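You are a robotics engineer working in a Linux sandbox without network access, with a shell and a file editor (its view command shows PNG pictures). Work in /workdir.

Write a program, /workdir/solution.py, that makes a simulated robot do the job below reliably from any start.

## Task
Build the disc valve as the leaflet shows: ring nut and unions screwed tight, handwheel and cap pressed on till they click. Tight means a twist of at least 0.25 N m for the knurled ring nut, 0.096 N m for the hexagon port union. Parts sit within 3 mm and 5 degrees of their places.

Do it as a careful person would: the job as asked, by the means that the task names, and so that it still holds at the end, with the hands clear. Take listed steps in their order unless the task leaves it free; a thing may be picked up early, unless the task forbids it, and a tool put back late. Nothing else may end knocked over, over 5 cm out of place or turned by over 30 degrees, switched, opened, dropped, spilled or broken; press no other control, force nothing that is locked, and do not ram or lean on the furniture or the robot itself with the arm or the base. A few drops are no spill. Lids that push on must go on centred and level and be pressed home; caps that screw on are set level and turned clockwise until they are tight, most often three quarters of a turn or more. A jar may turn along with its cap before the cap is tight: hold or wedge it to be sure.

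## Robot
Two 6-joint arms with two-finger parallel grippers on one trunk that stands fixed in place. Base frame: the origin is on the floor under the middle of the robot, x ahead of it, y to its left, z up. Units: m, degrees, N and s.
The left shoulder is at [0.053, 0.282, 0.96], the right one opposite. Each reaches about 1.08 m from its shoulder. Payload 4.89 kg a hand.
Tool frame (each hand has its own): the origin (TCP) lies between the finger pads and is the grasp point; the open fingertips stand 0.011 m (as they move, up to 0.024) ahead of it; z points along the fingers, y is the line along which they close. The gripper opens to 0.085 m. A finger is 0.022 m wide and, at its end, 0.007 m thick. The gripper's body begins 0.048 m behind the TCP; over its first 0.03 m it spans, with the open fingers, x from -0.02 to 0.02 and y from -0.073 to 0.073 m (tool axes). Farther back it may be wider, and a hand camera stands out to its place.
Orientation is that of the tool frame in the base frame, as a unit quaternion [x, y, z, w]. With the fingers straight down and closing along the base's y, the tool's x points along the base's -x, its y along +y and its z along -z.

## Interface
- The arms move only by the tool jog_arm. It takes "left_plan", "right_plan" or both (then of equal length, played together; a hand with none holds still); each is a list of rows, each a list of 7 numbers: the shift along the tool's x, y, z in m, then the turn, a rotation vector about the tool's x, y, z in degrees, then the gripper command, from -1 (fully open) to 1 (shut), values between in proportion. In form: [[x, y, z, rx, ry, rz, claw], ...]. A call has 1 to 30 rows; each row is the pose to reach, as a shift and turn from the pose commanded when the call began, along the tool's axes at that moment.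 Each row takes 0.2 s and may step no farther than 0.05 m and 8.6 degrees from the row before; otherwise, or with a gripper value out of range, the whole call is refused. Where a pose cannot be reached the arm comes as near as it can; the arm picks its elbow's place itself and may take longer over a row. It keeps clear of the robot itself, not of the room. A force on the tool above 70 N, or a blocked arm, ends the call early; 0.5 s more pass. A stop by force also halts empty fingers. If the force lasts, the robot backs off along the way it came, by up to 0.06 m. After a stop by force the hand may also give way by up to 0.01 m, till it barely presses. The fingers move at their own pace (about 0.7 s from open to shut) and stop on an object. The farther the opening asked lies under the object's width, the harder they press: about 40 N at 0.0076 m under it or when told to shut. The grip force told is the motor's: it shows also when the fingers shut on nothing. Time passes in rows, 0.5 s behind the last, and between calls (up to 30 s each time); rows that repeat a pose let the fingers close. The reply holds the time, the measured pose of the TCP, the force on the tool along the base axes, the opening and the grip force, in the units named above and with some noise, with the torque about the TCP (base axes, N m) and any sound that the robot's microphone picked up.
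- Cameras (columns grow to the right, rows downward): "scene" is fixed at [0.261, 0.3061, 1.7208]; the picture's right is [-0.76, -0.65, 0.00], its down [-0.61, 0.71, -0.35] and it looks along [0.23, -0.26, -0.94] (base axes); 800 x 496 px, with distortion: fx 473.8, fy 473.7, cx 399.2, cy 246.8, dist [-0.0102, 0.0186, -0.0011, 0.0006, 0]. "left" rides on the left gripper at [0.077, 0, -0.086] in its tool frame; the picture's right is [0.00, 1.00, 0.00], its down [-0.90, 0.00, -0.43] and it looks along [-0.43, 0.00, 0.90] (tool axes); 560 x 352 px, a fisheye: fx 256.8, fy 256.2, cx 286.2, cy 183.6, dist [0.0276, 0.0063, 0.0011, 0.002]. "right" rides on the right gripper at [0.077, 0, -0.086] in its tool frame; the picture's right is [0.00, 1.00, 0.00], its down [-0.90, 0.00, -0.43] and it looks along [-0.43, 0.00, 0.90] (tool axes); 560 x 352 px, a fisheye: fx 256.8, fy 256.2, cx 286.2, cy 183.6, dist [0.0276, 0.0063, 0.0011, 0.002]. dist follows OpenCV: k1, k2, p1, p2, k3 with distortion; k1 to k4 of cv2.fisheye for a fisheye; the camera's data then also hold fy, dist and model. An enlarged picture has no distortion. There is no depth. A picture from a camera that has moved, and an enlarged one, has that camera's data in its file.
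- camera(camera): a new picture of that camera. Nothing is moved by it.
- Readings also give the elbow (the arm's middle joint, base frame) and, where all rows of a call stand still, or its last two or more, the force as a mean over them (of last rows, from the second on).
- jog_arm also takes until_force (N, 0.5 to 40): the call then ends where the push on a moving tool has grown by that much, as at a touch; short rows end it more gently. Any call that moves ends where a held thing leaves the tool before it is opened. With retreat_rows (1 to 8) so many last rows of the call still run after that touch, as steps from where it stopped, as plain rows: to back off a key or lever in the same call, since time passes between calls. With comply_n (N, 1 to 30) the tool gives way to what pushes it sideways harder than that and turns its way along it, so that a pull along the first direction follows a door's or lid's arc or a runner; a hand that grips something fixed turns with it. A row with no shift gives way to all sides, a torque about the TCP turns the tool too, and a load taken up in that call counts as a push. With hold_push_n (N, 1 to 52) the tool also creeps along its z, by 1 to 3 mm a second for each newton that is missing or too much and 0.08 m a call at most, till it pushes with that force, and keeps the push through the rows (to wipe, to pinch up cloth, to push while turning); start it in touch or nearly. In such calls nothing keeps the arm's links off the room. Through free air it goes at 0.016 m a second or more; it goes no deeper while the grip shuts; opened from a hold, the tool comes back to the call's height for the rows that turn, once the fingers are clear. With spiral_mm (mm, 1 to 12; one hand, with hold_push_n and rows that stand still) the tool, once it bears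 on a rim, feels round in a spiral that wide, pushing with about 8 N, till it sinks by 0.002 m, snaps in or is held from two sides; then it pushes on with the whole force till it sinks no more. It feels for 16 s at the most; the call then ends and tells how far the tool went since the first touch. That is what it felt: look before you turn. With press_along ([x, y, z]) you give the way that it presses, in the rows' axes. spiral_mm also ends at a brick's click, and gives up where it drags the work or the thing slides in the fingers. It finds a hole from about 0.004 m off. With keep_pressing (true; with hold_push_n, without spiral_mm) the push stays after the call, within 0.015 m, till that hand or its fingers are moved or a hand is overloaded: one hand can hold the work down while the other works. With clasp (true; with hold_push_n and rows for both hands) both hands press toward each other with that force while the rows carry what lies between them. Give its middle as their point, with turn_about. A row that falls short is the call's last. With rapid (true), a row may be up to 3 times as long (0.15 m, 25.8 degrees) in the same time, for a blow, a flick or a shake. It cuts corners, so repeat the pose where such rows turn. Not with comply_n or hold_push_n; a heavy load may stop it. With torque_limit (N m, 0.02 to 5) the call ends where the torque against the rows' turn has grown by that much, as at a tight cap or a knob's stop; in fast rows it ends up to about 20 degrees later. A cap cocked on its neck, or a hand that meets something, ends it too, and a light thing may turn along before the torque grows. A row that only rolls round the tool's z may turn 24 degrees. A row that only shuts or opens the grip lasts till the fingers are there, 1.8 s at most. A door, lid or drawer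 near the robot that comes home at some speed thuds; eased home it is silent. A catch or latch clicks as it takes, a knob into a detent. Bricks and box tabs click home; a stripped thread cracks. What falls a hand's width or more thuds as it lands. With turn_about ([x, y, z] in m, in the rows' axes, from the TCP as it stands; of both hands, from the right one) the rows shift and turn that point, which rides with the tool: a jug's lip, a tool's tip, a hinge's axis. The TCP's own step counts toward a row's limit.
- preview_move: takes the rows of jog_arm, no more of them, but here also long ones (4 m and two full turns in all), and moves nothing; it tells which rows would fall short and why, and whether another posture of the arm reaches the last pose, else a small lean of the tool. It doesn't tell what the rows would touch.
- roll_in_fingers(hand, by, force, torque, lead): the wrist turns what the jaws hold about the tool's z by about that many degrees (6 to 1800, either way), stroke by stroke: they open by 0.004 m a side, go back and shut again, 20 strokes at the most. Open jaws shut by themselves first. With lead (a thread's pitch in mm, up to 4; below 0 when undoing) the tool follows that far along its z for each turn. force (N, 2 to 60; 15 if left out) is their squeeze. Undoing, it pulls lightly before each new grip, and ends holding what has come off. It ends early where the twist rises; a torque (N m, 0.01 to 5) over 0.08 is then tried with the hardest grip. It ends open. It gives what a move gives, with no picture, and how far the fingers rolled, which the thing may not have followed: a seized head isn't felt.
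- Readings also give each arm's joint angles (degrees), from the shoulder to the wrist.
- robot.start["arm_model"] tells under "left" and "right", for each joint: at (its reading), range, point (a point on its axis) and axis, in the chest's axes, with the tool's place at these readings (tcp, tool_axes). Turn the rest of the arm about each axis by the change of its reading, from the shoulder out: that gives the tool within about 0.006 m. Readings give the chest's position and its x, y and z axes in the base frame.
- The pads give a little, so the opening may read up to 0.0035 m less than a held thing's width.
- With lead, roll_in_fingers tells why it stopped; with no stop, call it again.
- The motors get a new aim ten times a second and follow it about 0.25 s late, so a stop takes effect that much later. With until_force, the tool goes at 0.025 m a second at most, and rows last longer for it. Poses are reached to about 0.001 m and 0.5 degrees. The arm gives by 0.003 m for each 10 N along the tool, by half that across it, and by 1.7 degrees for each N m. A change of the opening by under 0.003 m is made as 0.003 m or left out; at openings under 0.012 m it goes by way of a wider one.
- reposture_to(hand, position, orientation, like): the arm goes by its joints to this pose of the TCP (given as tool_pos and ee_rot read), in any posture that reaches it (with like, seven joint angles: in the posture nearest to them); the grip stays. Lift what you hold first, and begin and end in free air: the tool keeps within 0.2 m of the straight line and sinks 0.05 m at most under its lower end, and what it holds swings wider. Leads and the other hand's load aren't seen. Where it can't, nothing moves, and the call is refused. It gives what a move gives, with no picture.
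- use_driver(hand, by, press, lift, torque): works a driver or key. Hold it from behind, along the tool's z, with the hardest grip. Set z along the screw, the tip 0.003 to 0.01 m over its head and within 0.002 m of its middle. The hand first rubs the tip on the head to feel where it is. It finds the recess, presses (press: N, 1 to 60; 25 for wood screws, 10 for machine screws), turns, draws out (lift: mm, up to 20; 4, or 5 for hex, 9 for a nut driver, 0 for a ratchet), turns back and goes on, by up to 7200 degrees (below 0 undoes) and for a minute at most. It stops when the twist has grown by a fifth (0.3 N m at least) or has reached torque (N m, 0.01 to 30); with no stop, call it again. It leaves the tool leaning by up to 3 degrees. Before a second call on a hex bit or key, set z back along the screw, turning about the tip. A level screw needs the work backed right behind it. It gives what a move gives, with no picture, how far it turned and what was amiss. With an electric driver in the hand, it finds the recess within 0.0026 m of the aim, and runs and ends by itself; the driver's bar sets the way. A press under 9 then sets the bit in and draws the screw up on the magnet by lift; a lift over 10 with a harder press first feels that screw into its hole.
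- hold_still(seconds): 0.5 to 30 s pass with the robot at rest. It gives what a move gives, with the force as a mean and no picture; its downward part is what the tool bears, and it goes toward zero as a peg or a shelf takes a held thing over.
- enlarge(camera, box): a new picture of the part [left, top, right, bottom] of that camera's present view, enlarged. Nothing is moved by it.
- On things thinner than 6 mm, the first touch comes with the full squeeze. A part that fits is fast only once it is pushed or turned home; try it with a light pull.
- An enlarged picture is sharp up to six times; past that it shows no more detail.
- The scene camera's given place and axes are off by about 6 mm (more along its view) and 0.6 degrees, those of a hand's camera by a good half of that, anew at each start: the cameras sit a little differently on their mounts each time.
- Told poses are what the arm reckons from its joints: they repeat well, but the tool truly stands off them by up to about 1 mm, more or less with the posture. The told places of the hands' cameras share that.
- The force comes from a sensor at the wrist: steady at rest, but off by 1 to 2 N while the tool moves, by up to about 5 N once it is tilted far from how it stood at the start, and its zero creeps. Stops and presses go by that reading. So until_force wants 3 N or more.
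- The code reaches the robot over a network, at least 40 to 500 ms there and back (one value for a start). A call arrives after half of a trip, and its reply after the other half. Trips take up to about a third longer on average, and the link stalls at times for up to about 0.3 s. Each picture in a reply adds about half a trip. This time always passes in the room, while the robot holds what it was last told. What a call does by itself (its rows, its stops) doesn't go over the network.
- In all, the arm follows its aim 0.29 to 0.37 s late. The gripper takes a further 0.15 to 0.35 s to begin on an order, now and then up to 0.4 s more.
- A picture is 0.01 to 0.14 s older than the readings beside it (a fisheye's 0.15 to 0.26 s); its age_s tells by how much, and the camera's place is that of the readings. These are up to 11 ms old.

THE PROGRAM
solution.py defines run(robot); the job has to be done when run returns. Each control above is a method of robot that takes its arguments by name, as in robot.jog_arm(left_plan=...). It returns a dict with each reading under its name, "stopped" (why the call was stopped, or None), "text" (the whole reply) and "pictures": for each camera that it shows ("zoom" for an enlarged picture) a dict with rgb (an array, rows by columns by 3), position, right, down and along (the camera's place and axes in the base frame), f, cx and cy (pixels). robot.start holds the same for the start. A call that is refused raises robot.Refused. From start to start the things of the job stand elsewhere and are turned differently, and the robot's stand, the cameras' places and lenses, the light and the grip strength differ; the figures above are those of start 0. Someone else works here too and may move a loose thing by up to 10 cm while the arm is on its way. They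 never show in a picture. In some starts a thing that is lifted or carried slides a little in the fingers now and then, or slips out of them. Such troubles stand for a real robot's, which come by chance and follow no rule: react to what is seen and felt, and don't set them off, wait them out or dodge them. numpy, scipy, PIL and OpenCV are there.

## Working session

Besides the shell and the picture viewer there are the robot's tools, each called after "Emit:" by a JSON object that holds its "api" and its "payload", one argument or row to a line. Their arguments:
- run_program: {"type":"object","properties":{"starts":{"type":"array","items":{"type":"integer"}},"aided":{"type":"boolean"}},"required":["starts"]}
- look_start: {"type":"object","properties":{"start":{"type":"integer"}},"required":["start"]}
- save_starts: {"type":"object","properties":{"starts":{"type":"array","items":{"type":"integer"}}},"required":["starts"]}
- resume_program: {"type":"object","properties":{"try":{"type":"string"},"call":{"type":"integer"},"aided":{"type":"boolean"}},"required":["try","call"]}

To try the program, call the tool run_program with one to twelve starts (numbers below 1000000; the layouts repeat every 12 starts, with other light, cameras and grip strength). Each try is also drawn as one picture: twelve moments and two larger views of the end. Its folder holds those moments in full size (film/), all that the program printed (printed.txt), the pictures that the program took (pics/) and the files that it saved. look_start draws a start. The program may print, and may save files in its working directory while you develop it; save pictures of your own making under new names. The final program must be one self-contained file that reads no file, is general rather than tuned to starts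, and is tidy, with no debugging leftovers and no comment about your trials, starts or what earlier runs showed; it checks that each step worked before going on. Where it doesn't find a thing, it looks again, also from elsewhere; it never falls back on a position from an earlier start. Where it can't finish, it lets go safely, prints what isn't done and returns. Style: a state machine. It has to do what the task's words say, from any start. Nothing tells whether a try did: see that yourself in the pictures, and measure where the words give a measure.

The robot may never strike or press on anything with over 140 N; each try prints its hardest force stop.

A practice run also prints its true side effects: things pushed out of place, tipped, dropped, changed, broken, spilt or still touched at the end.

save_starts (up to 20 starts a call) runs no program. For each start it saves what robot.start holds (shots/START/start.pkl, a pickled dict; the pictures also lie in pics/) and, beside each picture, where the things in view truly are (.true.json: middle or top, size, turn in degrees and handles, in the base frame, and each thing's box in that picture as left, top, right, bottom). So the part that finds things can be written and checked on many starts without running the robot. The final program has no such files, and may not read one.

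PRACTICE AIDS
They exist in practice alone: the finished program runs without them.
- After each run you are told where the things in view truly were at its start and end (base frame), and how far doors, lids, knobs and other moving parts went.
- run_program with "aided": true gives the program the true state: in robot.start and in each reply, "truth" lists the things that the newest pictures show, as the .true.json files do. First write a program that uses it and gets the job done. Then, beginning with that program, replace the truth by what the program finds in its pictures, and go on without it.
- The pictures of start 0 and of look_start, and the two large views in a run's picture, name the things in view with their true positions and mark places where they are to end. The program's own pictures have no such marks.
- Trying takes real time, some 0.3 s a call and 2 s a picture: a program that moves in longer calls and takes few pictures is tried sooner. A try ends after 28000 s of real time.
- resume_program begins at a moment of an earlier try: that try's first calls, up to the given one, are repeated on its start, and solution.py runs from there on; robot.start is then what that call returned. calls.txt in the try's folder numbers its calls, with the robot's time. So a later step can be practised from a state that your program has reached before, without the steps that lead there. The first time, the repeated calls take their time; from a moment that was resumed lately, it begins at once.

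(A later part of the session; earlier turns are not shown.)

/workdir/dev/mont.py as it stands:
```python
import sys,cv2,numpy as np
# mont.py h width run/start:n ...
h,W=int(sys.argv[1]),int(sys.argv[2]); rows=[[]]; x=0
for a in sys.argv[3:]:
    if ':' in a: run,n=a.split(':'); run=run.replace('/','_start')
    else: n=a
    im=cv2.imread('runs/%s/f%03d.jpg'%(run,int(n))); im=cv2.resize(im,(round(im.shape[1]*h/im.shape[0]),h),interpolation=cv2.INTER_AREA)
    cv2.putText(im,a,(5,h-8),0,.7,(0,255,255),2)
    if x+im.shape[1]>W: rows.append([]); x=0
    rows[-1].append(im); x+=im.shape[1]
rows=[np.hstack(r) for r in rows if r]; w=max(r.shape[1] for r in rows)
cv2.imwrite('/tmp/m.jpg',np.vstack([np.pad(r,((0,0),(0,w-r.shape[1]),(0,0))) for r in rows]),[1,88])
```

Emit:
{"api": "run_program", "payload": {
  "starts": [46,48,51,52,53,54,55,56,57,61],
  "aided": true
}}

```text
start 46: the program ran to its end; ended at 2291 s after 712 calls; force stops 0; side effects: valve union1 on the floor; picture: runs/028_start46/film.png
truly, at the start (base frame, m): blue valve body middle [0.532, 0.059, 0.759], turned -135.0 degrees; white valve seat middle [0.482, -0.041, 0.745], turned 45.0 degrees; slotted valve spindle middle [0.601, -0.106, 0.781], turned -24.0 degrees; bronze thrust bearing middle [0.55, 0.226, 0.747], turned -48.0 degrees; brass valve bonnet middle [0.649, -0.058, 0.771], turned 148.0 degrees; knurled ring nut middle [0.607, 0.033, 0.763], turned -146.0 degrees; hexagon port union middle [0.505, 0.168, 0.748], turned 145.0 degrees; hexagon port union middle [0.395, 0.171, 0.748], turned -59.0 degrees; red valve handwheel middle [0.549, -0.055, 0.765], turned 61.0 degrees; white handwheel cap middle [0.414, 0.025, 0.748], turned 121.0 degrees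; steel plug gauge middle [0.583, 0.264, 0.78], turned 169.0 degrees; steel ring gauge middle [0.655, 0.344, 0.751], turned -121.0 degrees; wooden gauge case middle [0.74, 0.171, 0.753], turned -135.0 degrees; black kit board middle [0.622, -0.031, 0.748], turned -135.0 degrees; disc valve leaflet middle [0.812, -0.096, 0.873], turned -135.0 degrees; black kit board middle [0.439, 0.158, 0.748], turned -134.0 degrees
truly, at the end (base frame, m): blue valve body middle [0.532, 0.057, 0.759], turned -139.0 degrees; white valve seat middle [0.532, 0.057, 0.761], turned -18.0 degrees; slotted valve spindle middle [0.532, 0.057, 0.791], turned -26.0 degrees; bronze thrust bearing middle [0.532, 0.057, 0.777], turned -163.0 degrees; brass valve bonnet middle [0.532, 0.057, 0.787], turned 141.0 degrees; knurled ring nut middle [0.532, 0.057, 0.78], turned 0.0 degrees; hexagon port union middle [0.491, 0.022, 0.771], turned -150.0 degrees; hexagon port union middle [0.234, 0.222, 0.008], turned -36.0 degrees; red valve handwheel middle [0.549, -0.055, 0.765], turned 61.0 degrees; white handwheel cap middle [0.414, 0.025, 0.748], turned 121.0 degrees; steel plug gauge middle [0.583, 0.264, 0.78], turned 169.0 degrees; wooden gauge case middle [0.74, 0.171, 0.753], turned -135.0 degrees
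inspect: the bearing is not where it was
place: the bearing has left the fingers
set_down: the port union has left the fingers
inspect: the port union is not where it was
inspect: the port union is not where it was
inspect: the port union is not where it was
inspect: the port union is not where it was
inspect: the port union is not where it was
inspect: the port union is not where it was
inspect: the port union is not where it was
inspect: the port union is not where it was
inspect: the port union is not where it was
inspect: the port union is not where it was
inspect: the port union is not where it was
inspect: the port union is not where it was
inspect: the port union is not where it was
inspect: the port union is not where it was
inspect: the port union is not where it was
inspect: the port union is not where it was
inspect: the port union is not where it was
Not done: port union, handwheel, cap
clock 2291.0 calls 712 real 6546 rss 516

start 48: the program ran to its end; ended at 1244 s after 494 calls; force stops 0; side effects: none; picture: runs/028_start48/film.png
truly, at the start (base frame, m): blue valve body middle [0.514, 0.05, 0.759], turned -134.0 degrees; white valve seat middle [0.604, 0.021, 0.761], turned 126.0 degrees; slotted valve spindle middle [0.566, -0.141, 0.781], turned -24.0 degrees; bronze thrust bearing middle [0.423, 0.047, 0.763], turned -79.0 degrees; brass valve bonnet middle [0.614, -0.093, 0.771], turned 148.0 degrees; knurled ring nut middle [0.363, 0.124, 0.747], turned 145.0 degrees; hexagon port union middle [0.431, 0.141, 0.749], turned 135.0 degrees; hexagon port union middle [0.314, 0.056, 0.748], turned 37.0 degrees; red valve handwheel middle [0.484, -0.091, 0.765], turned 135.0 degrees; white handwheel cap middle [0.474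, 0.213, 0.748], turned 29.0 degrees; steel plug gauge middle [0.547, 0.229, 0.78], turned 169.0 degrees; steel ring gauge middle [0.619, 0.308, 0.751], turned -121.0 degrees; wooden gauge case middle [0.704, 0.136, 0.753], turned -135.0 degrees; black kit board middle [0.587, -0.066, 0.748], turned -135.0 degrees; disc valve leaflet middle [0.778, -0.127, 0.873], turned -135.0 degrees; black kit board middle [0.434, 0.088, 0.748], turned -135.0 degrees
truly, at the end (base frame, m): blue valve body middle [0.514, 0.052, 0.759], turned -138.0 degrees; white valve seat middle [0.513, 0.052, 0.761], turned 67.0 degrees; slotted valve spindle middle [0.514, 0.052, 0.791], turned -26.0 degrees; bronze thrust bearing middle [0.514, 0.052, 0.777], turned -86.0 degrees; brass valve bonnet middle [0.514, 0.052, 0.787], turned 145.0 degrees; knurled ring nut middle [0.514, 0.052, 0.78], turned -64.0 degrees; hexagon port union middle [0.475, 0.014, 0.771], turned -140.0 degrees; hexagon port union middle [0.399, 0.069, 0.769], turned -88.0 degrees; red valve handwheel middle [0.484, -0.091, 0.765], turned 135.0 degrees; white handwheel cap middle [0.474, 0.213, 0.748], turned 29.0 degrees; black kit board middle [0.434, 0.088, 0.748], turned -135.0 degrees; steel plug gauge middle [0.547, 0.229, 0.78], turned 169.0 degrees; black kit board middle [0.587, -0.066, 0.748], turned -135.0 degrees; wooden gauge case middle [0.704, 0.136, 0.753], turned -135.0 degrees; steel ring gauge middle [0.619, 0.308, 0.751], turned -121.0 degrees
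set_down: the port union has left the fingers
place: the port union has left the fingers
place: the port union has left the fingers
place: the hand was stopped on its way
place: the hand was stopped on its way
place: the hand was stopped on its way
set_down: the port union has left the fingers
place: the hand was stopped on its way
place: the hand was stopped on its way
place: the hand was stopped on its way
place: the hand was stopped on its way
place: the hand was stopped on its way
Not done: port union, port union, handwheel, cap
clock 1244.0 calls 494 real 4687 rss 489

start 51: the program ran to its end; ended at 1248 s after 538 calls; force stops 0; side effects: none; picture: runs/028_start51/film.png
truly, at the start (base frame, m): blue valve body middle [0.467, -0.001, 0.759], turned 39.0 degrees; white valve seat middle [0.557, 0.064, 0.745], turned -112.0 degrees; slotted valve spindle middle [0.566, -0.141, 0.781], turned -24.0 degrees; bronze thrust bearing middle [0.523, 0.125, 0.747], turned -38.0 degrees; brass valve bonnet middle [0.614, -0.093, 0.771], turned 148.0 degrees; knurled ring nut middle [0.609, 0.005, 0.763], turned 64.0 degrees; hexagon port union middle [0.446, 0.206, 0.748], turned -161.0 degrees; hexagon port union middle [0.366, 0.096, 0.748], turned -42.0 degrees; red valve handwheel middle [0.513, -0.091, 0.765], turned 61.0 degrees; white handwheel cap middle [0.369, 0.017, 0.748], turned 75.0 degrees; steel plug gauge middle [0.547, 0.229, 0.78], turned 169.0 degrees; steel ring gauge middle [0.619, 0.308, 0.751], turned -121.0 degrees; black kit board middle [0.426, 0.094, 0.748], turned -135.0 degrees; wooden gauge case middle [0.704, 0.136, 0.753], turned -135.0 degrees; black kit board middle [0.587, -0.066, 0.748], turned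 -135.0 degrees; disc valve leaflet middle [0.778, -0.127, 0.873], turned -135.0 degrees
truly, at the end (base frame, m): blue valve body middle [0.465, 0.002, 0.759], turned 37.0 degrees; white valve seat middle [0.465, 0.002, 0.761], turned -104.0 degrees; slotted valve spindle middle [0.465, 0.002, 0.791], turned -21.0 degrees; bronze thrust bearing middle [0.465, 0.002, 0.777], turned -53.0 degrees; brass valve bonnet middle [0.465, 0.002, 0.787], turned 143.0 degrees; knurled ring nut middle [0.465, 0.002, 0.78], turned 95.0 degrees; hexagon port union middle [0.422, -0.03, 0.771], turned -58.0 degrees; hexagon port union middle [0.508, 0.035, 0.771], turned -25.0 degrees; red valve handwheel middle [0.465, 0.002, 0.822], turned 51.0 degrees; white handwheel cap middle [0.465, 0.002, 0.833], turned 157.0 degrees; black kit board middle [0.426, 0.094, 0.748], turned -135.0 degrees; black kit board middle [0.587, -0.066, 0.748], turned -135.0 degrees; steel plug gauge middle [0.547, 0.229, 0.78], turned 169.0 degrees; wooden gauge case middle [0.704, 0.136, 0.753], turned -135.0 degrees; disc valve leaflet middle [0.778, -0.127, 0.873], turned -135.0 degrees; steel ring gauge middle [0.619, 0.308, 0.751], turned -121.0 degrees
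calibrate: the valve body is not where it was
inspect: the port union is not where it was
The valve is built.
clock 1247.4 calls 538 real 4671 rss 509

start 52: the program ran to its end; ended at 1137 s after 529 calls; force stops 0; side effects: none; picture: runs/028_start52/film.png
truly, at the start (base frame, m): blue valve body middle [0.558, 0.142, 0.759], turned -136.0 degrees; white valve seat middle [0.688, 0.058, 0.761], turned -25.0 degrees; slotted valve spindle middle [0.593, -0.039, 0.781], turned -24.0 degrees; bronze thrust bearing middle [0.528, 0.329, 0.747], turned 166.0 degrees; brass valve bonnet middle [0.64, 0.009, 0.771], turned 148.0 degrees; knurled ring nut middle [0.419, 0.12, 0.756], turned -53.0 degrees; hexagon port union middle [0.475, 0.132, 0.748], turned 115.0 degrees; hexagon port union middle [0.389, 0.193, 0.748], turned 16.0 degrees; red valve handwheel middle [0.533, 0.018, 0.765], turned 13.0 degrees; white handwheel cap middle [0.333, 0.176, 0.748], turned 179.0 degrees; steel plug gauge middle [0.583, 0.335, 0.78], turned 169.0 degrees; black kit board middle [0.465, 0.2, 0.748], turned -138.0 degrees; black kit board middle [0.613, 0.036, 0.748], turned -134.0 degrees; disc valve leaflet middle [0.813, -0.021, 0.873], turned -135.0 degrees; wooden gauge case middle [0.74, 0.242, 0.753], turned -135.0 degrees; steel ring gauge middle [0.655, 0.414, 0.751], turned -121.0 degrees
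truly, at the end (base frame, m): blue valve body middle [0.56, 0.145, 0.759], turned -139.0 degrees; white valve seat middle [0.56, 0.145, 0.761], turned -92.0 degrees; slotted valve spindle middle [0.56, 0.145, 0.791], turned -26.0 degrees; bronze thrust bearing middle [0.56, 0.145, 0.777], turned 158.0 degrees; brass valve bonnet middle [0.56, 0.145, 0.787], turned 137.0 degrees; knurled ring nut middle [0.56, 0.145, 0.78], turned 121.0 degrees; hexagon port union middle [0.601, 0.18, 0.771], turned -71.0 degrees; hexagon port union middle [0.519, 0.11, 0.771], turned 128.0 degrees; red valve handwheel middle [0.56, 0.145, 0.822], turned 26.0 degrees; white handwheel cap middle [0.56, 0.145, 0.833], turned -144.0 degrees; black kit board middle [0.613, 0.036, 0.748], turned -134.0 degrees; black kit board middle [0.465, 0.2, 0.748], turned -138.0 degrees; steel plug gauge middle [0.583, 0.335, 0.78], turned 169.0 degrees; wooden gauge case middle [0.74, 0.242, 0.753], turned -135.0 degrees; disc valve leaflet middle [0.813, -0.021, 0.873], turned -135.0 degrees; steel ring gauge middle [0.655, 0.414, 0.751], turned -121.0 degrees
place: the port union has left the fingers
The valve is built.
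clock 1137.0 calls 529 real 4651 rss 496

start 53: the simulator could not run this start; take another

start 54: the program ran to its end; ended at 1412 s after 617 calls; force stops 0; side effects: none; picture: runs/028_start54/film.png
truly, at the start (base frame, m): blue valve body middle [0.464, 0.09, 0.759], turned 47.0 degrees; white valve seat middle [0.632, 0.002, 0.761], turned -25.0 degrees; slotted valve spindle middle [0.536, -0.094, 0.781], turned -24.0 degrees; bronze thrust bearing middle [0.373, 0.212, 0.747], turned 87.0 degrees; brass valve bonnet middle [0.584, -0.046, 0.771], turned 148.0 degrees; knurled ring nut middle [0.578, 0.052, 0.763], turned 65.0 degrees; hexagon port union middle [0.473, 0.238, 0.748], turned 24.0 degrees; hexagon port union middle [0.464, 0.186, 0.75], turned 40.0 degrees; red valve handwheel middle [0.285, 0.105, 0.749], turned -108.0 degrees; white handwheel cap middle [0.335, 0.167, 0.748], turned 47.0 degrees; steel plug gauge middle [0.512, 0.264, 0.78], turned 169.0 degrees; steel ring gauge middle [0.584, 0.344, 0.751], turned -121.0 degrees; disc valve leaflet middle [0.742, -0.092, 0.873], turned -135.0 degrees; wooden gauge case middle [0.669, 0.171, 0.753], turned -135.0 degrees; black kit board middle [0.557, -0.019, 0.748], turned -135.0 degrees; black kit board middle [0.391, 0.129, 0.748], turned -135.0 degrees
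truly, at the end (base frame, m): blue valve body middle [0.467, 0.092, 0.759], turned 42.0 degrees; white valve seat middle [0.467, 0.092, 0.761], turned -87.0 degrees; slotted valve spindle middle [0.467, 0.093, 0.791], turned -33.0 degrees; bronze thrust bearing middle [0.467, 0.092, 0.777], turned 79.0 degrees; brass valve bonnet middle [0.467, 0.092, 0.787], turned 144.0 degrees; knurled ring nut middle [0.467, 0.092, 0.78], turned -153.0 degrees; hexagon port union middle [0.427, 0.056, 0.771], turned 179.0 degrees; hexagon port union middle [0.507, 0.129, 0.771], turned -168.0 degrees; red valve handwheel middle [0.467, 0.093, 0.822], turned -92.0 degrees; white handwheel cap middle [0.467, 0.092, 0.834], turned 85.0 degrees; black kit board middle [0.391, 0.129, 0.748], turned -135.0 degrees; black kit board middle [0.557, -0.019, 0.748], turned -135.0 degrees; steel plug gauge middle [0.512, 0.264, 0.78], turned 169.0 degrees; wooden gauge case middle [0.669, 0.171, 0.753], turned -135.0 degrees; disc valve leaflet middle [0.742, -0.092, 0.873], turned -135.0 degrees; steel ring gauge middle [0.584, 0.344, 0.751], turned -121.0 degrees
pick: the fingers met something above the port union
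pick: the fingers met something above the port union
inspect: the port union is not where it was
place: the port union has left the fingers
set_down: the port union has left the fingers
The valve is built.
clock 1411.5 calls 617 real 5084 rss 492

start 55: the program ran to its end; ended at 1273 s after 485 calls; force stops 0; side effects: none; picture: runs/028_start55/film.png
truly, at the start (base frame, m): blue valve body middle [0.485, 0.019, 0.759], turned -139.0 degrees; white valve seat middle [0.444, 0.122, 0.755], turned 139.0 degrees; slotted valve spindle middle [0.515, -0.172, 0.781], turned -29.0 degrees; bronze thrust bearing middle [0.412, 0.079, 0.763], turned -83.0 degrees; brass valve bonnet middle [0.567, -0.128, 0.771], turned 143.0 degrees; knurled ring nut middle [0.57, -0.03, 0.763], turned 60.0 degrees; hexagon port union middle [0.406, 0.191, 0.748], turned 32.0 degrees; hexagon port union middle [0.356, 0.141, 0.748], turned 24.0 degrees; red valve handwheel middle [0.359, 0.005, 0.765], turned 178.0 degrees; white handwheel cap middle [0.275, 0.045, 0.748], turned 79.0 degrees; black kit board middle [0.542, -0.099, 0.748], turned -140.0 degrees; disc valve leaflet middle [0.742, -0.162, 0.873], turned -135.0 degrees; steel plug gauge middle [0.512, 0.194, 0.78], turned 169.0 degrees; wooden gauge case middle [0.669, 0.1, 0.753], turned -135.0 degrees; steel ring gauge middle [0.584, 0.273, 0.751], turned -121.0 degrees; black kit board middle [0.383, 0.055, 0.748], turned -136.0 degrees
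truly, at the end (base frame, m): blue valve body middle [0.485, 0.02, 0.759], turned -144.0 degrees; white valve seat middle [0.485, 0.02, 0.761], turned -138.0 degrees; slotted valve spindle middle [0.485, 0.02, 0.791], turned 1.0 degrees; bronze thrust bearing middle [0.485, 0.02, 0.777], turned -80.0 degrees; brass valve bonnet middle [0.485, 0.02, 0.787], turned 137.0 degrees; knurled ring nut middle [0.485, 0.02, 0.78], turned 33.0 degrees; hexagon port union middle [0.528, 0.052, 0.771], turned -147.0 degrees; hexagon port union middle [0.441, -0.012, 0.771], turned -155.0 degrees; red valve handwheel middle [0.485, 0.02, 0.822], turned 171.0 degrees; white handwheel cap middle [0.485, 0.02, 0.834], turned 85.0 degrees; black kit board middle [0.383, 0.055, 0.748], turned -136.0 degrees; steel plug gauge middle [0.512, 0.194, 0.78], turned 169.0 degrees; black kit board middle [0.542, -0.099, 0.748], turned -140.0 degrees; wooden gauge case middle [0.669, 0.1, 0.753], turned -135.0 degrees; steel ring gauge middle [0.584, 0.273, 0.751], turned -121.0 degrees; disc valve leaflet middle [0.742, -0.162, 0.873], turned -135.0 degrees
The valve is built.
clock 1272.4 calls 485 real 4610 rss 372

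start 56: the program ran to its end; ended at 1121 s after 517 calls; force stops 0; side effects: none; picture: runs/028_start56/film.png
truly, at the start (base frame, m): blue valve body middle [0.505, -0.351, 0.759], turned -179.0 degrees; white valve seat middle [0.614, -0.495, 0.761], turned 5.0 degrees; slotted valve spindle middle [0.45, -0.5, 0.781], turned -69.0 degrees; bronze thrust bearing middle [0.418, -0.274, 0.747], turned 166.0 degrees; brass valve bonnet middle [0.518, -0.5, 0.771], turned 103.0 degrees; knurled ring nut middle [0.584, -0.427, 0.763], turned 19.0 degrees; hexagon port union middle [0.612, -0.288, 0.748], turned 170.0 degrees; hexagon port union middle [0.645, -0.226, 0.748], turned 12.0 degrees; red valve handwheel middle [0.584, -0.216, 0.765], turned 57.0 degrees; white handwheel cap middle [0.473, -0.175, 0.748], turned 108.0 degrees; black kit board middle [0.518, -0.235, 0.748], turned -180.0 degrees; steel plug gauge middle [0.699, -0.225, 0.78], turned 124.0 degrees; black kit board middle [0.518, -0.462, 0.748], turned 180.0 degrees; disc valve leaflet middle [0.61, -0.64, 0.873], turned 180.0 degrees; steel ring gauge middle [0.806, -0.22, 0.751], turned -166.0 degrees; wooden gauge case middle [0.744, -0.402, 0.753], turned 180.0 degrees
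truly, at the end (base frame, m): blue valve body middle [0.506, -0.347, 0.759], turned 178.0 degrees; white valve seat middle [0.506, -0.347, 0.761], turned 56.0 degrees; slotted valve spindle middle [0.506, -0.347, 0.791], turned -69.0 degrees; bronze thrust bearing middle [0.506, -0.348, 0.777], turned -173.0 degrees; brass valve bonnet middle [0.506, -0.347, 0.787], turned 126.0 degrees; knurled ring nut middle [0.506, -0.347, 0.78], turned 86.0 degrees; hexagon port union middle [0.56, -0.349, 0.771], turned 51.0 degrees; hexagon port union middle [0.452, -0.346, 0.771], turned -96.0 degrees; red valve handwheel middle [0.506, -0.347, 0.822], turned 44.0 degrees; white handwheel cap middle [0.506, -0.347, 0.833], turned 107.0 degrees; black kit board middle [0.518, -0.235, 0.748], turned 180.0 degrees; black kit board middle [0.518, -0.462, 0.748], turned -180.0 degrees; steel plug gauge middle [0.699, -0.225, 0.78], turned 124.0 degrees; wooden gauge case middle [0.744, -0.402, 0.753], turned 180.0 degrees; disc valve leaflet middle [0.61, -0.64, 0.873], turned 180.0 degrees; steel ring gauge middle [0.806, -0.22, 0.751], turned -166.0 degrees
inspect: the bonnet is not where it was
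place: the ring nut has left the fingers
The valve is built.
clock 1121.0 calls 517 real 4643 rss 497

start 57: the program did not end by itself; ended at 594 s after 245 calls; force stops 0; side effects: none; picture: runs/028_start57/film.png
truly, at the start (base frame, m): blue valve body middle [0.532, 0.059, 0.759], turned -135.0 degrees; white valve seat middle [0.629, 0.058, 0.761], turned 174.0 degrees; slotted valve spindle middle [0.588, -0.1, 0.781], turned -28.0 degrees; bronze thrust bearing middle [0.478, 0.079, 0.747], turned 135.0 degrees; brass valve bonnet middle [0.58, 0.002, 0.771], turned 30.0 degrees; knurled ring nut middle [0.422, 0.185, 0.756], turned 177.0 degrees; hexagon port union middle [0.524, 0.144, 0.748], turned 57.0 degrees; hexagon port union middle [0.44, -0.007, 0.748], turned 119.0 degrees; red valve handwheel middle [0.539, -0.046, 0.765], turned 58.0 degrees; white handwheel cap middle [0.513, 0.262, 0.748], turned -73.0 degrees; steel plug gauge middle [0.583, 0.264, 0.78], turned 169.0 degrees; black kit board middle [0.453, 0.145, 0.748], turned -142.0 degrees; wooden gauge case middle [0.74, 0.171, 0.753], turned -135.0 degrees; steel ring gauge middle [0.655, 0.344, 0.751], turned -121.0 degrees; black kit board middle [0.614, -0.027, 0.748], turned -139.0 degrees; disc valve leaflet middle [0.815, -0.095, 0.873], turned -134.0 degrees
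truly, at the end (base frame, m): blue valve body middle [0.531, 0.059, 0.759], turned -138.0 degrees; white valve seat middle [0.531, 0.059, 0.761], turned 116.0 degrees; slotted valve spindle middle [0.531, 0.059, 0.791], turned -32.0 degrees; bronze thrust bearing middle [0.531, 0.059, 0.777], turned 160.0 degrees; brass valve bonnet middle [0.531, 0.059, 0.787], turned 119.0 degrees; knurled ring nut middle [0.531, 0.059, 0.78], turned -28.0 degrees; hexagon port union middle [0.524, 0.144, 0.748], turned 57.0 degrees; hexagon port union middle [0.426, 0.12, 0.769], turned 120.0 degrees; red valve handwheel middle [0.567, -0.056, 0.765], turned 57.0 degrees; white handwheel cap middle [0.513, 0.262, 0.748], turned -73.0 degrees; steel plug gauge middle [0.583, 0.264, 0.78], turned 169.0 degrees; wooden gauge case middle [0.74, 0.171, 0.753], turned -135.0 degrees
place: the port union has left the fingers

start 61: the program ran to its end; ended at 1401 s after 549 calls; force stops 0; side effects: none; picture: runs/028_start61/film.png
truly, at the start (base frame, m): blue valve body middle [0.492, 0.002, 0.759], turned -134.0 degrees; white valve seat middle [0.662, -0.045, 0.761], turned -25.0 degrees; slotted valve spindle middle [0.566, -0.141, 0.781], turned -24.0 degrees; bronze thrust bearing middle [0.56, -0.044, 0.763], turned -129.0 degrees; brass valve bonnet middle [0.554, 0.11, 0.757], turned -101.0 degrees; knurled ring nut middle [0.609, 0.005, 0.763], turned 64.0 degrees; hexagon port union middle [0.367, 0.005, 0.748], turned -103.0 degrees; hexagon port union middle [0.593, 0.077, 0.748], turned 162.0 degrees; red valve handwheel middle [0.489, -0.093, 0.765], turned -138.0 degrees; white handwheel cap middle [0.348, 0.111, 0.748], turned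 160.0 degrees; steel ring gauge middle [0.619, 0.308, 0.751], turned -121.0 degrees; steel plug gauge middle [0.547, 0.229, 0.78], turned 169.0 degrees; wooden gauge case middle [0.704, 0.136, 0.753], turned -135.0 degrees; black kit board middle [0.587, -0.066, 0.748], turned -135.0 degrees; disc valve leaflet middle [0.778, -0.127, 0.873], turned -135.0 degrees; black kit board middle [0.441, 0.09, 0.748], turned -138.0 degrees
truly, at the end (base frame, m): blue valve body middle [0.492, 0.001, 0.759], turned -143.0 degrees; white valve seat middle [0.492, 0.001, 0.761], turned -91.0 degrees; slotted valve spindle middle [0.492, 0.001, 0.791], turned -34.0 degrees; bronze thrust bearing middle [0.492, 0.001, 0.777], turned -134.0 degrees; brass valve bonnet middle [0.492, 0.001, 0.787], turned 135.0 degrees; knurled ring nut middle [0.492, 0.001, 0.78], turned -157.0 degrees; hexagon port union middle [0.449, -0.031, 0.771], turned -30.0 degrees; hexagon port union middle [0.535, 0.034, 0.771], turned -86.0 degrees; red valve handwheel middle [0.492, 0.001, 0.822], turned -128.0 degrees; white handwheel cap middle [0.492, 0.001, 0.834], turned 155.0 degrees; black kit board middle [0.441, 0.09, 0.748], turned -138.0 degrees; black kit board middle [0.587, -0.066, 0.748], turned -135.0 degrees; steel plug gauge middle [0.547, 0.229, 0.78], turned 169.0 degrees; wooden gauge case middle [0.704, 0.136, 0.753], turned -135.0 degrees; disc valve leaflet middle [0.778, -0.127, 0.873], turned -135.0 degrees; steel ring gauge middle [0.619, 0.308, 0.751], turned -121.0 degrees
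set_down: the port union has left the fingers
set_down: the port union has left the fingers
The valve is built.
clock 1401.3 calls 549 real 4846 rss 476
```

```bash
cd /workdir; echo "== 57"; tail -22 runs/028_start57/log.txt | cut -c1-200; tail -5 runs/028_start57/printed.txt; tail -4 runs/028_start57/calls.txt; ls runs/028_start57 | grep -v "^f\|^st_"; echo "== 48"; grep -v "screw\|twist_to\|bear_down\|  body True\|part True\|    f0\|stock" runs/028_start48/log.txt | awk '/== inspect port union/{f=1} f' | cut -c1-200 | head -150
```

```text
== 57
 491.4 == inspect port union call 207 real 1107 rss 379
 496.2     close 0.52 f049 moved [-0.2  0.   0.2] tilt 90 foot 15.3  true d[ 0.3 -0.1  0.8] tilt 90
 496.2     plan w20+14 lean 55 rest tilt 0
 496.2 == pick port union call 211 real 1125 rss 379
 538.8     pick 0.55 [ 0.4  0.6 -0.2] f050
 543.1     feel False [ 0.2 -0.2  0.3] F [ 0.3  2.9 -2.7]
 544.7 == set_down port union call 216 real 2803 rss 379
 549.2     held True 0.57 f051 [-0.8 -0.2 -0.1] 0.6 deg w 19.7  true d[ 1.2 -0.3  0.8] tilt 0
 554.0    ! jog_arm stopped in row 5 (left hand): the force on the tool changed by as much as was asked; the commanded pose now li
 554.0     feel True [ 0.  -0.4  1.6] F [ 0.4 -1.5  2.5]
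 557.6 == inspect port union call 222 real 2822 rss 379
 564.0     close 0.60 f052 moved [-0.3  0.  -0.1] tilt 0 foot 15.4  true d[0.7 0.5 0.5] tilt 0
 564.0     plan w13+14 lean 0 fit
 564.0 == pick port union call 226 real 2832 rss 379
 568.3     pick 0.65 [0. 0. 0.] f053
 572.5     feel False [-0.4 -0.1  0.1] F [ 0.5 -0.6 -0.3]
 574.3 == place port union call 231 real 2845 rss 379
 576.4    ! jog_arm stopped in row 6 (left hand): the held thing left the tool; the commanded pose is now the measured one
 576.4     short go place [111.8  81.6]
 576.4 TROUBLE the port union has left the fingers
 576.4 == recover port union call 232 real 2848 rss 379
 581.5 == survey port union call 235 real 2854 rss 379
place: the port union has left the fingers
242 592.5 s enlarge
243 593.0 s enlarge
244 593.5 s enlarge
245 594.0 s enlarge
calls.txt
log.txt
pics
printed.txt
solution.py
st
== 48
 437.7 == inspect port union call 189 real 1006 rss 368
 444.8     close 0.48 f046 moved [-1.5  1.6 -0.6] tilt 90 foot -0.6  true d[ 0.1  0.2 -0.1] tilt 90
 444.8     plan w27+14 lean 0 rest tilt 90
 444.8 == pick port union call 193 real 1020 rss 369
 453.7     pick 0.57 [ 0.3 -0.3 -0. ] f047
 457.9     feel False [-0.   0.1  0.1] F [ 0.4 -0.1  0.6]
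 459.6 == set_down port union call 198 real 1036 rss 369
 465.2     held True 0.60 f048 [-1.3  0.1  1.2] 0.8 deg w 26.8  true d[ 0.2  1.2 -2.1] tilt 89
 470.6     feel False [0.4 0.  0.2] F [0.4 0.1 0.8]
 474.4 == inspect port union call 204 real 1066 rss 369
 479.4     close 0.39 f049 moved [-0.4  2.2  1.2] tilt 80 foot 15.6  true d[-1.7  1.6  0.8] tilt 90
 479.4     plan w20+14 lean 25 rest tilt 0
 479.4 == pick port union call 208 real 1078 rss 369
 489.1     pick 0.36 [-0.5 -0.  -0.1] f050
 493.4     feel False [ 0.2 -0.1 -0.4] F [-1.5 -1.5  0.7]
 495.4 == set_down port union call 213 real 1096 rss 369
 499.2    ! jog_arm stopped in row 15 (left hand): the held thing left the tool; the commanded pose is now the measured one
 499.2     short go set_down [0.6 0.6]
 499.2 TROUBLE the port union has left the fingers
 499.2 == recover port union call 214 real 1101 rss 369
 504.5 == survey port union call 217 real 1107 rss 369
 515.1 == inspect port union call 227 real 2780 rss 465
 554.2     close 0.56 f052 moved [0.5 0.6 0.3] tilt 0 foot 15.6  true d[-0.6  0.5 -0.1] tilt 0
 554.2     plan w13+14 lean 0 fit
 554.2 == pick port union call 231 real 2816 rss 467
 558.8     pick 0.61 [-0.1  0.2  0. ] f053
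 563.1     feel False [ 0.3 -0.2 -0.2] F [0.  0.3 0.5]
 564.8 == place port union call 236 real 2828 rss 467
 569.4    ! jog_arm stopped in row 19 (left hand): the held thing left the tool; the commanded pose is now the measured one
 569.4     short go place [9.9 0.5]
 569.4 TROUBLE the port union has left the fingers
 569.4 == recover port union call 237 real 2836 rss 468
 574.5 == survey port union call 240 real 2842 rss 468
 587.7 == check port union call 250 real 2875 rss 468
 595.6     part False 0.09 f056 [-54.1   0.   23.1] tilt 0.1 spin 1  true d[14.2 -7.9 -0.6] tilt 0
 595.6     part False 0.10 f057 [-54.    0.3  22.9] tilt 1.3 spin -0  true d[14.1 -7.9 -0.8] tilt 0
 595.6 == inspect port union call 254 real 3217 rss 468
 604.4     close 0.63 f058 moved [-14.6   8.    1.7] tilt 0 foot 24.1  true d[-0.3  0.1  0.3] tilt 0
 604.4 == inspect port union call 258 real 3238 rss 468
 615.1     close 0.66 f059 moved [ 0.   0.1 -0.3] tilt 0 foot 23.8  true d[-0.3  0.2  0.1] tilt 0
 615.1     plan w13+14 lean 0 fit
 615.1 == pick port union call 262 real 3255 rss 468
 620.7     pick 0.67 [-0.2 -0.3  0.1] f060
 625.8     feel False [ 0.3  0.1 -0.4] F [ 0.1 -0.3  0.7]
 627.7 == place port union call 267 real 3277 rss 468
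 630.3    ! jog_arm stopped in row 5 (left hand): the held thing left the tool; the commanded pose is now the measured one
 630.3     short go place [ 14.5 154.5]
 630.3 TROUBLE the port union has left the fingers
 630.3 == recover port union call 268 real 3285 rss 468
 636.4 == survey port union call 271 real 3294 rss 468
 648.8 == inspect port union call 281 real 3348 rss 469
 681.1     close 0.52 f062 moved [ 3.8 -1.5  5.2] tilt 90 foot -0.4  true d[ 0.  -0.1  0.3] tilt 90
 681.1     plan w20+14 lean 50 rest tilt 0
 681.1 == pick port union call 286 real 3392 rss 469
 692.0     pick 0.54 [ 0.2  0.1 -0. ] f063
 696.9     feel False [ 0.2  0.  -0.4] F [1.  5.  1.9]
 698.8 == set_down port union call 291 real 3418 rss 469
 704.8     held True 0.63 f064 [-0.7  0.3  0.1] 0.9 deg w 19.6  true d[-0.  -0.2 -0.2] tilt 0
 710.4    ! jog_arm stopped in row 5 (left hand): the force on the tool changed by as much as was asked; the commanded pose now li
 710.4     feel True [0.  0.1 1.9] F [-1.8 -2.2  2.2]
 714.8 == inspect port union call 297 real 3449 rss 469
 722.5     close 0.63 f065 moved [-0.3  0.6  0. ] tilt 0 foot 15.9  true d[-0.4  0.1  0.2] tilt 0
 722.5     plan w13+14 lean 0 fit
 722.5 == pick port union call 301 real 3465 rss 469
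 728.5     pick 0.68 [ 0.2 -0.1  0.1] f066
 733.7     feel False [-0.5  0.2  0.2] F [ 0.  -0.2  0.6]
 735.6 == place port union call 306 real 3484 rss 469
 743.1     held True 0.50 f067 [-0.2 -0.  -0.2] 0.4 deg w 12.4  true d[-0.2  0.3 -0.3] tilt 1
 748.1     short glide place [10.8  0.4]
 748.1 TROUBLE the hand was stopped on its way
 748.1 == recover port union call 310 real 3527 rss 469
 752.3     short glide <genexpr> [15.9  0.4]
 754.0 == survey port union call 313 real 3549 rss 469
 769.5 == place port union call 323 real 3608 rss 477
 796.2     held True 0.48 f070 [-0.2  0.1 -1.9] 1.4 deg w 12.4  true d[-1.   0.5 -0.4] tilt 2
 802.4     short glide place [12.2  0.7]
 802.4 TROUBLE the hand was stopped on its way
 802.4 == recover port union call 328 real 3679 rss 477
 806.5     short glide <genexpr> [14.2  0.6]
 808.9 == survey port union call 331 real 3703 rss 477
 824.5 == place port union call 341 real 3772 rss 477
 850.0     held True 0.56 f073 [ 0.1  0.  -0.5] 1.4 deg w 12.4  true d[-0.7 -0.3 -0.7] tilt 1
 855.7     short glide place [12.8  0.4]
 855.7 TROUBLE the hand was stopped on its way
 855.7 == recover port union call 346 real 3847 rss 477
 859.8     short glide <genexpr> [16.4  0.4]
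 861.5 == survey port union call 349 real 3868 rss 477
 875.3 == set_down port union call 359 real 3927 rss 488
 894.8    ! jog_arm stopped in row 4 (left hand): the held thing left the tool; the commanded pose is now the measured one heard: thud
 894.8     short go set_down [213.8   0.4]
 894.8 TROUBLE the port union has left the fingers
 894.8 == recover port union call 361 real 3950 rss 488
 900.9 == survey port union call 364 real 3956 rss 488
 920.9 == inspect port union call 375 real 4003 rss 489
 947.6     close 0.60 f077 moved [-0.2 -0.4  0.4] tilt 0 foot 16.0  true d[-0.9 -0.2  0.3] tilt 0
 947.6     plan w13+14 lean 0 fit
 947.6 == pick port union call 379 real 4030 rss 489
 953.3     pick 0.64 [-0.1  0.  -0. ] f078
 958.5     feel False [0.1 0.  0.5] F [ 1.  -0.3  0.4]
 960.7 == place port union call 384 real 4045 rss 489
 972.8     held True 0.51 f079 [-0.1  0.2 -0.3] 2.3 deg w 12.4  true d[-0.4 -0.5 -0.4] tilt 2
 978.7     short glide place [10.4  0.5]
 978.7 TROUBLE the hand was stopped on its way
 978.7 == recover port union call 389 real 4082 rss 489
 982.9     short glide <genexpr> [14.7  0.7]
 984.6 == survey port union call 392 real 4098 rss 489
1000.0 == place port union call 402 real 4145 rss 489
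1016.8     held True 0.50 f082 [-0.8  0.1 -1.5] 1.5 deg w 12.4  true d[-0.7  0.2 -1.3] tilt 2
1023.5     short glide place [11.5  0.7]
1023.5 TROUBLE the hand was stopped on its way
1023.5 == recover port union call 407 real 4216 rss 489
1027.5     short glide <genexpr> [13.4  0.4]
1029.3 == survey port union call 410 real 4236 rss 489
1045.3 == place port union call 420 real 4301 rss 489
1062.0     held True 0.44 f085 [-0.2  0.  -0.5] 3.5 deg w 12.4  true d[-0.7  0.2 -1. ] tilt 4
1069.4     short glide place [11.8  0.4]
1069.4 TROUBLE the hand was stopped on its way
1069.4 == recover port union call 425 real 4357 rss 489
1073.4     short glide <genexpr> [14.5  0.3]
1075.2 == survey port union call 428 real 4372 rss 489
1089.0 == set_down port union call 438 real 4418 rss 489
1110.6     held True 0.55 f088 [ 0.2 -0.1  0.3] 1.7 deg w 12.4  true d[-0.8 -0.6 -0.2] tilt 1
1116.1    ! jog_arm stopped in row 5 (left hand): the force on the tool changed by as much as was asked; the commanded pose now li
1116.1     feel True [ 0.4 -0.2  2.5] F [ 0.9 -0.4  1.2]
1120.4 == inspect port union call 445 real 4452 rss 489
1126.3     close 0.57 f089 moved [-0.2  0.1  0.2] tilt 0 foot 16.7  true d[-0.4 -0.3  1. ] tilt 0
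1126.3     plan w13+14 lean 0 fit
1126.3 == pick port union call 449 real 4461 rss 489
1132.1     pick 0.65 [ 0.1 -0.  -0.1] f090
1137.0     feel False [0.2 0.4 0.4] F [0.7 0.  1.2]
1139.1 == place port union call 454 real 4472 rss 489
1143.1     held True 0.56 f091 [-0.3  0.   0.3] 1.5 deg w 12.4  true d[-0.2 -0.2  0.1] tilt 1
1148.6     short glide place [9.  0.8]
1148.6 TROUBLE the hand was stopped on its way
1148.6 == recover port union call 458 real 4495 rss 489
1152.7     short glide <genexpr> [12.9  0.4]
1154.5 == survey port union call 461 real 4507 rss 489
1170.4 == place port union call 471 real 4548 rss 489
1187.6     held True 0.46 f094 [-0.9  0.1 -2.4] 0.9 deg w 12.4  true d[-0.3 -0.  -0.7] tilt 1
1194.9     short glide place [11.2  0.5]
1194.9 TROUBLE the hand was stopped on its way
1194.9 == recover port union call 476 real 4591 rss 489
1199.0     short glide <genexpr> [10.9  0.2]
1200.7 == survey port union call 479 real 4606 rss 489
1216.6 == give_up port union call 489 real 4652 rss 489
1238.6    ! jog_arm stopped in row 11 (left hand): the force on the tool changed by as much as was asked; the commanded pose now l
1238.6     feel True [-0.1 -0.2  3.8] F [-0.6  0.   1.7]
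```

```bash
cd /workdir && dmesg 2>/dev/null | tail -5; for s in 46 48 52 54 56 57 61; do echo "## $s"; grep -B9 -A1 "left the tool" runs/028_start$s/log.txt | grep "plan\|== place\|== set_down\|left the tool\|short" | cut -c1-100; done; cat runs/028_start53/log.txt | tail -3
```

```text
## 46
 195.8     plan w17+14 lean 0 fit
 203.4 == place bearing call 97 real 397 rss 484
 206.3    ! jog_arm stopped in row 11 (left hand): the held thing left the tool; the commanded pose 
 206.3     short go place [66.1 31.8]
 507.4     plan w27+10 lean 0 rest tilt 90
 557.3 == set_down port union call 253 real 2810 rss 484
 559.4    ! jog_arm stopped in row 7 (left hand): the held thing left the tool; the commanded pose i
 559.4     short go set_down [46.5 89.4]
## 48
 479.4     plan w20+14 lean 25 rest tilt 0
 495.4 == set_down port union call 213 real 1096 rss 369
 499.2    ! jog_arm stopped in row 15 (left hand): the held thing left the tool; the commanded pose 
 499.2     short go set_down [0.6 0.6]
 554.2     plan w13+14 lean 0 fit
 564.8 == place port union call 236 real 2828 rss 467
 569.4    ! jog_arm stopped in row 19 (left hand): the held thing left the tool; the commanded pose 
 569.4     short go place [9.9 0.5]
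 615.1     plan w13+14 lean 0 fit
 627.7 == place port union call 267 real 3277 rss 468
 630.3    ! jog_arm stopped in row 5 (left hand): the held thing left the tool; the commanded pose i
 630.3     short go place [ 14.5 154.5]
 855.7     short glide place [12.8  0.4]
 859.8     short glide <genexpr> [16.4  0.4]
 875.3 == set_down port union call 359 real 3927 rss 488
 894.8    ! jog_arm stopped in row 4 (left hand): the held thing left the tool; the commanded pose i
 894.8     short go set_down [213.8   0.4]
## 52
 456.0     plan w13+14 lean 0 fit
 464.2 == place port union call 233 real 1123 rss 365
 466.2    ! jog_arm stopped in row 7 (left hand): the held thing left the tool; the commanded pose i
 466.2     short go place [73.2 14.3]
## 54
 938.0     plan w13+14 lean 0 fit
 952.0 == place port union call 415 real 4086 rss 492
 953.9    ! jog_arm stopped in row 5 (left hand): the held thing left the tool; the commanded pose i
 953.9     short go place [97.5 29.3]
 991.0     plan w27+7 lean 0 rest tilt 90
1011.7 == set_down port union call 438 real 4187 rss 492
1016.0    ! jog_arm stopped in row 17 (left hand): the held thing left the tool; the commanded pose 
1016.0     short go set_down [16.8 75.3]
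## 56
 244.0     plan w54+14 lean 0 fit
 253.9 == place ring nut call 134 real 554 rss 486
 255.6    ! jog_arm stopped in row 5 (right hand): the held thing left the tool; the commanded pose 
 255.6     short go place [111.9  52.4]
## 57
 564.0     plan w13+14 lean 0 fit
 574.3 == place port union call 231 real 2845 rss 379
 576.4    ! jog_arm stopped in row 6 (left hand): the held thing left the tool; the commanded pose i
 576.4     short go place [111.8  81.6]
## 61
 633.8     plan w27+5 lean 0 rest tilt 90
 652.0 == set_down port union call 238 real 3261 rss 372
 654.1    ! jog_arm stopped in row 6 (left hand): the held thing left the tool; the commanded pose i
 654.1     short go set_down [76.9 90. ]
 959.4     plan w20+14 lean 0 rest tilt 90
 979.5 == set_down port union call 368 real 3982 rss 476
 983.0    ! jog_arm stopped in row 12 (left hand): the held thing left the tool; the commanded pose 
 983.0     short go set_down [3.3 0.1]
 505.5     part True 0.64 f059 [-54.  -0.  20.] tilt 0.4 spin 49  true d[ 0.5  0.5 -0. ] tilt 0
 509.4     feel False [-0.1 -0.1 -0.2] F [0.  0.3 1.1]
 515.6     screw True yaw -245.9>-186.2 z 62.6 F [0.1 0.5 4.1] T 0.030 w 12.4
```

```bash
cd /workdir && python3 dev/mont.py 400 1600 028/48:49 50 56 58 61 67 68
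```

```text
(no output)
```

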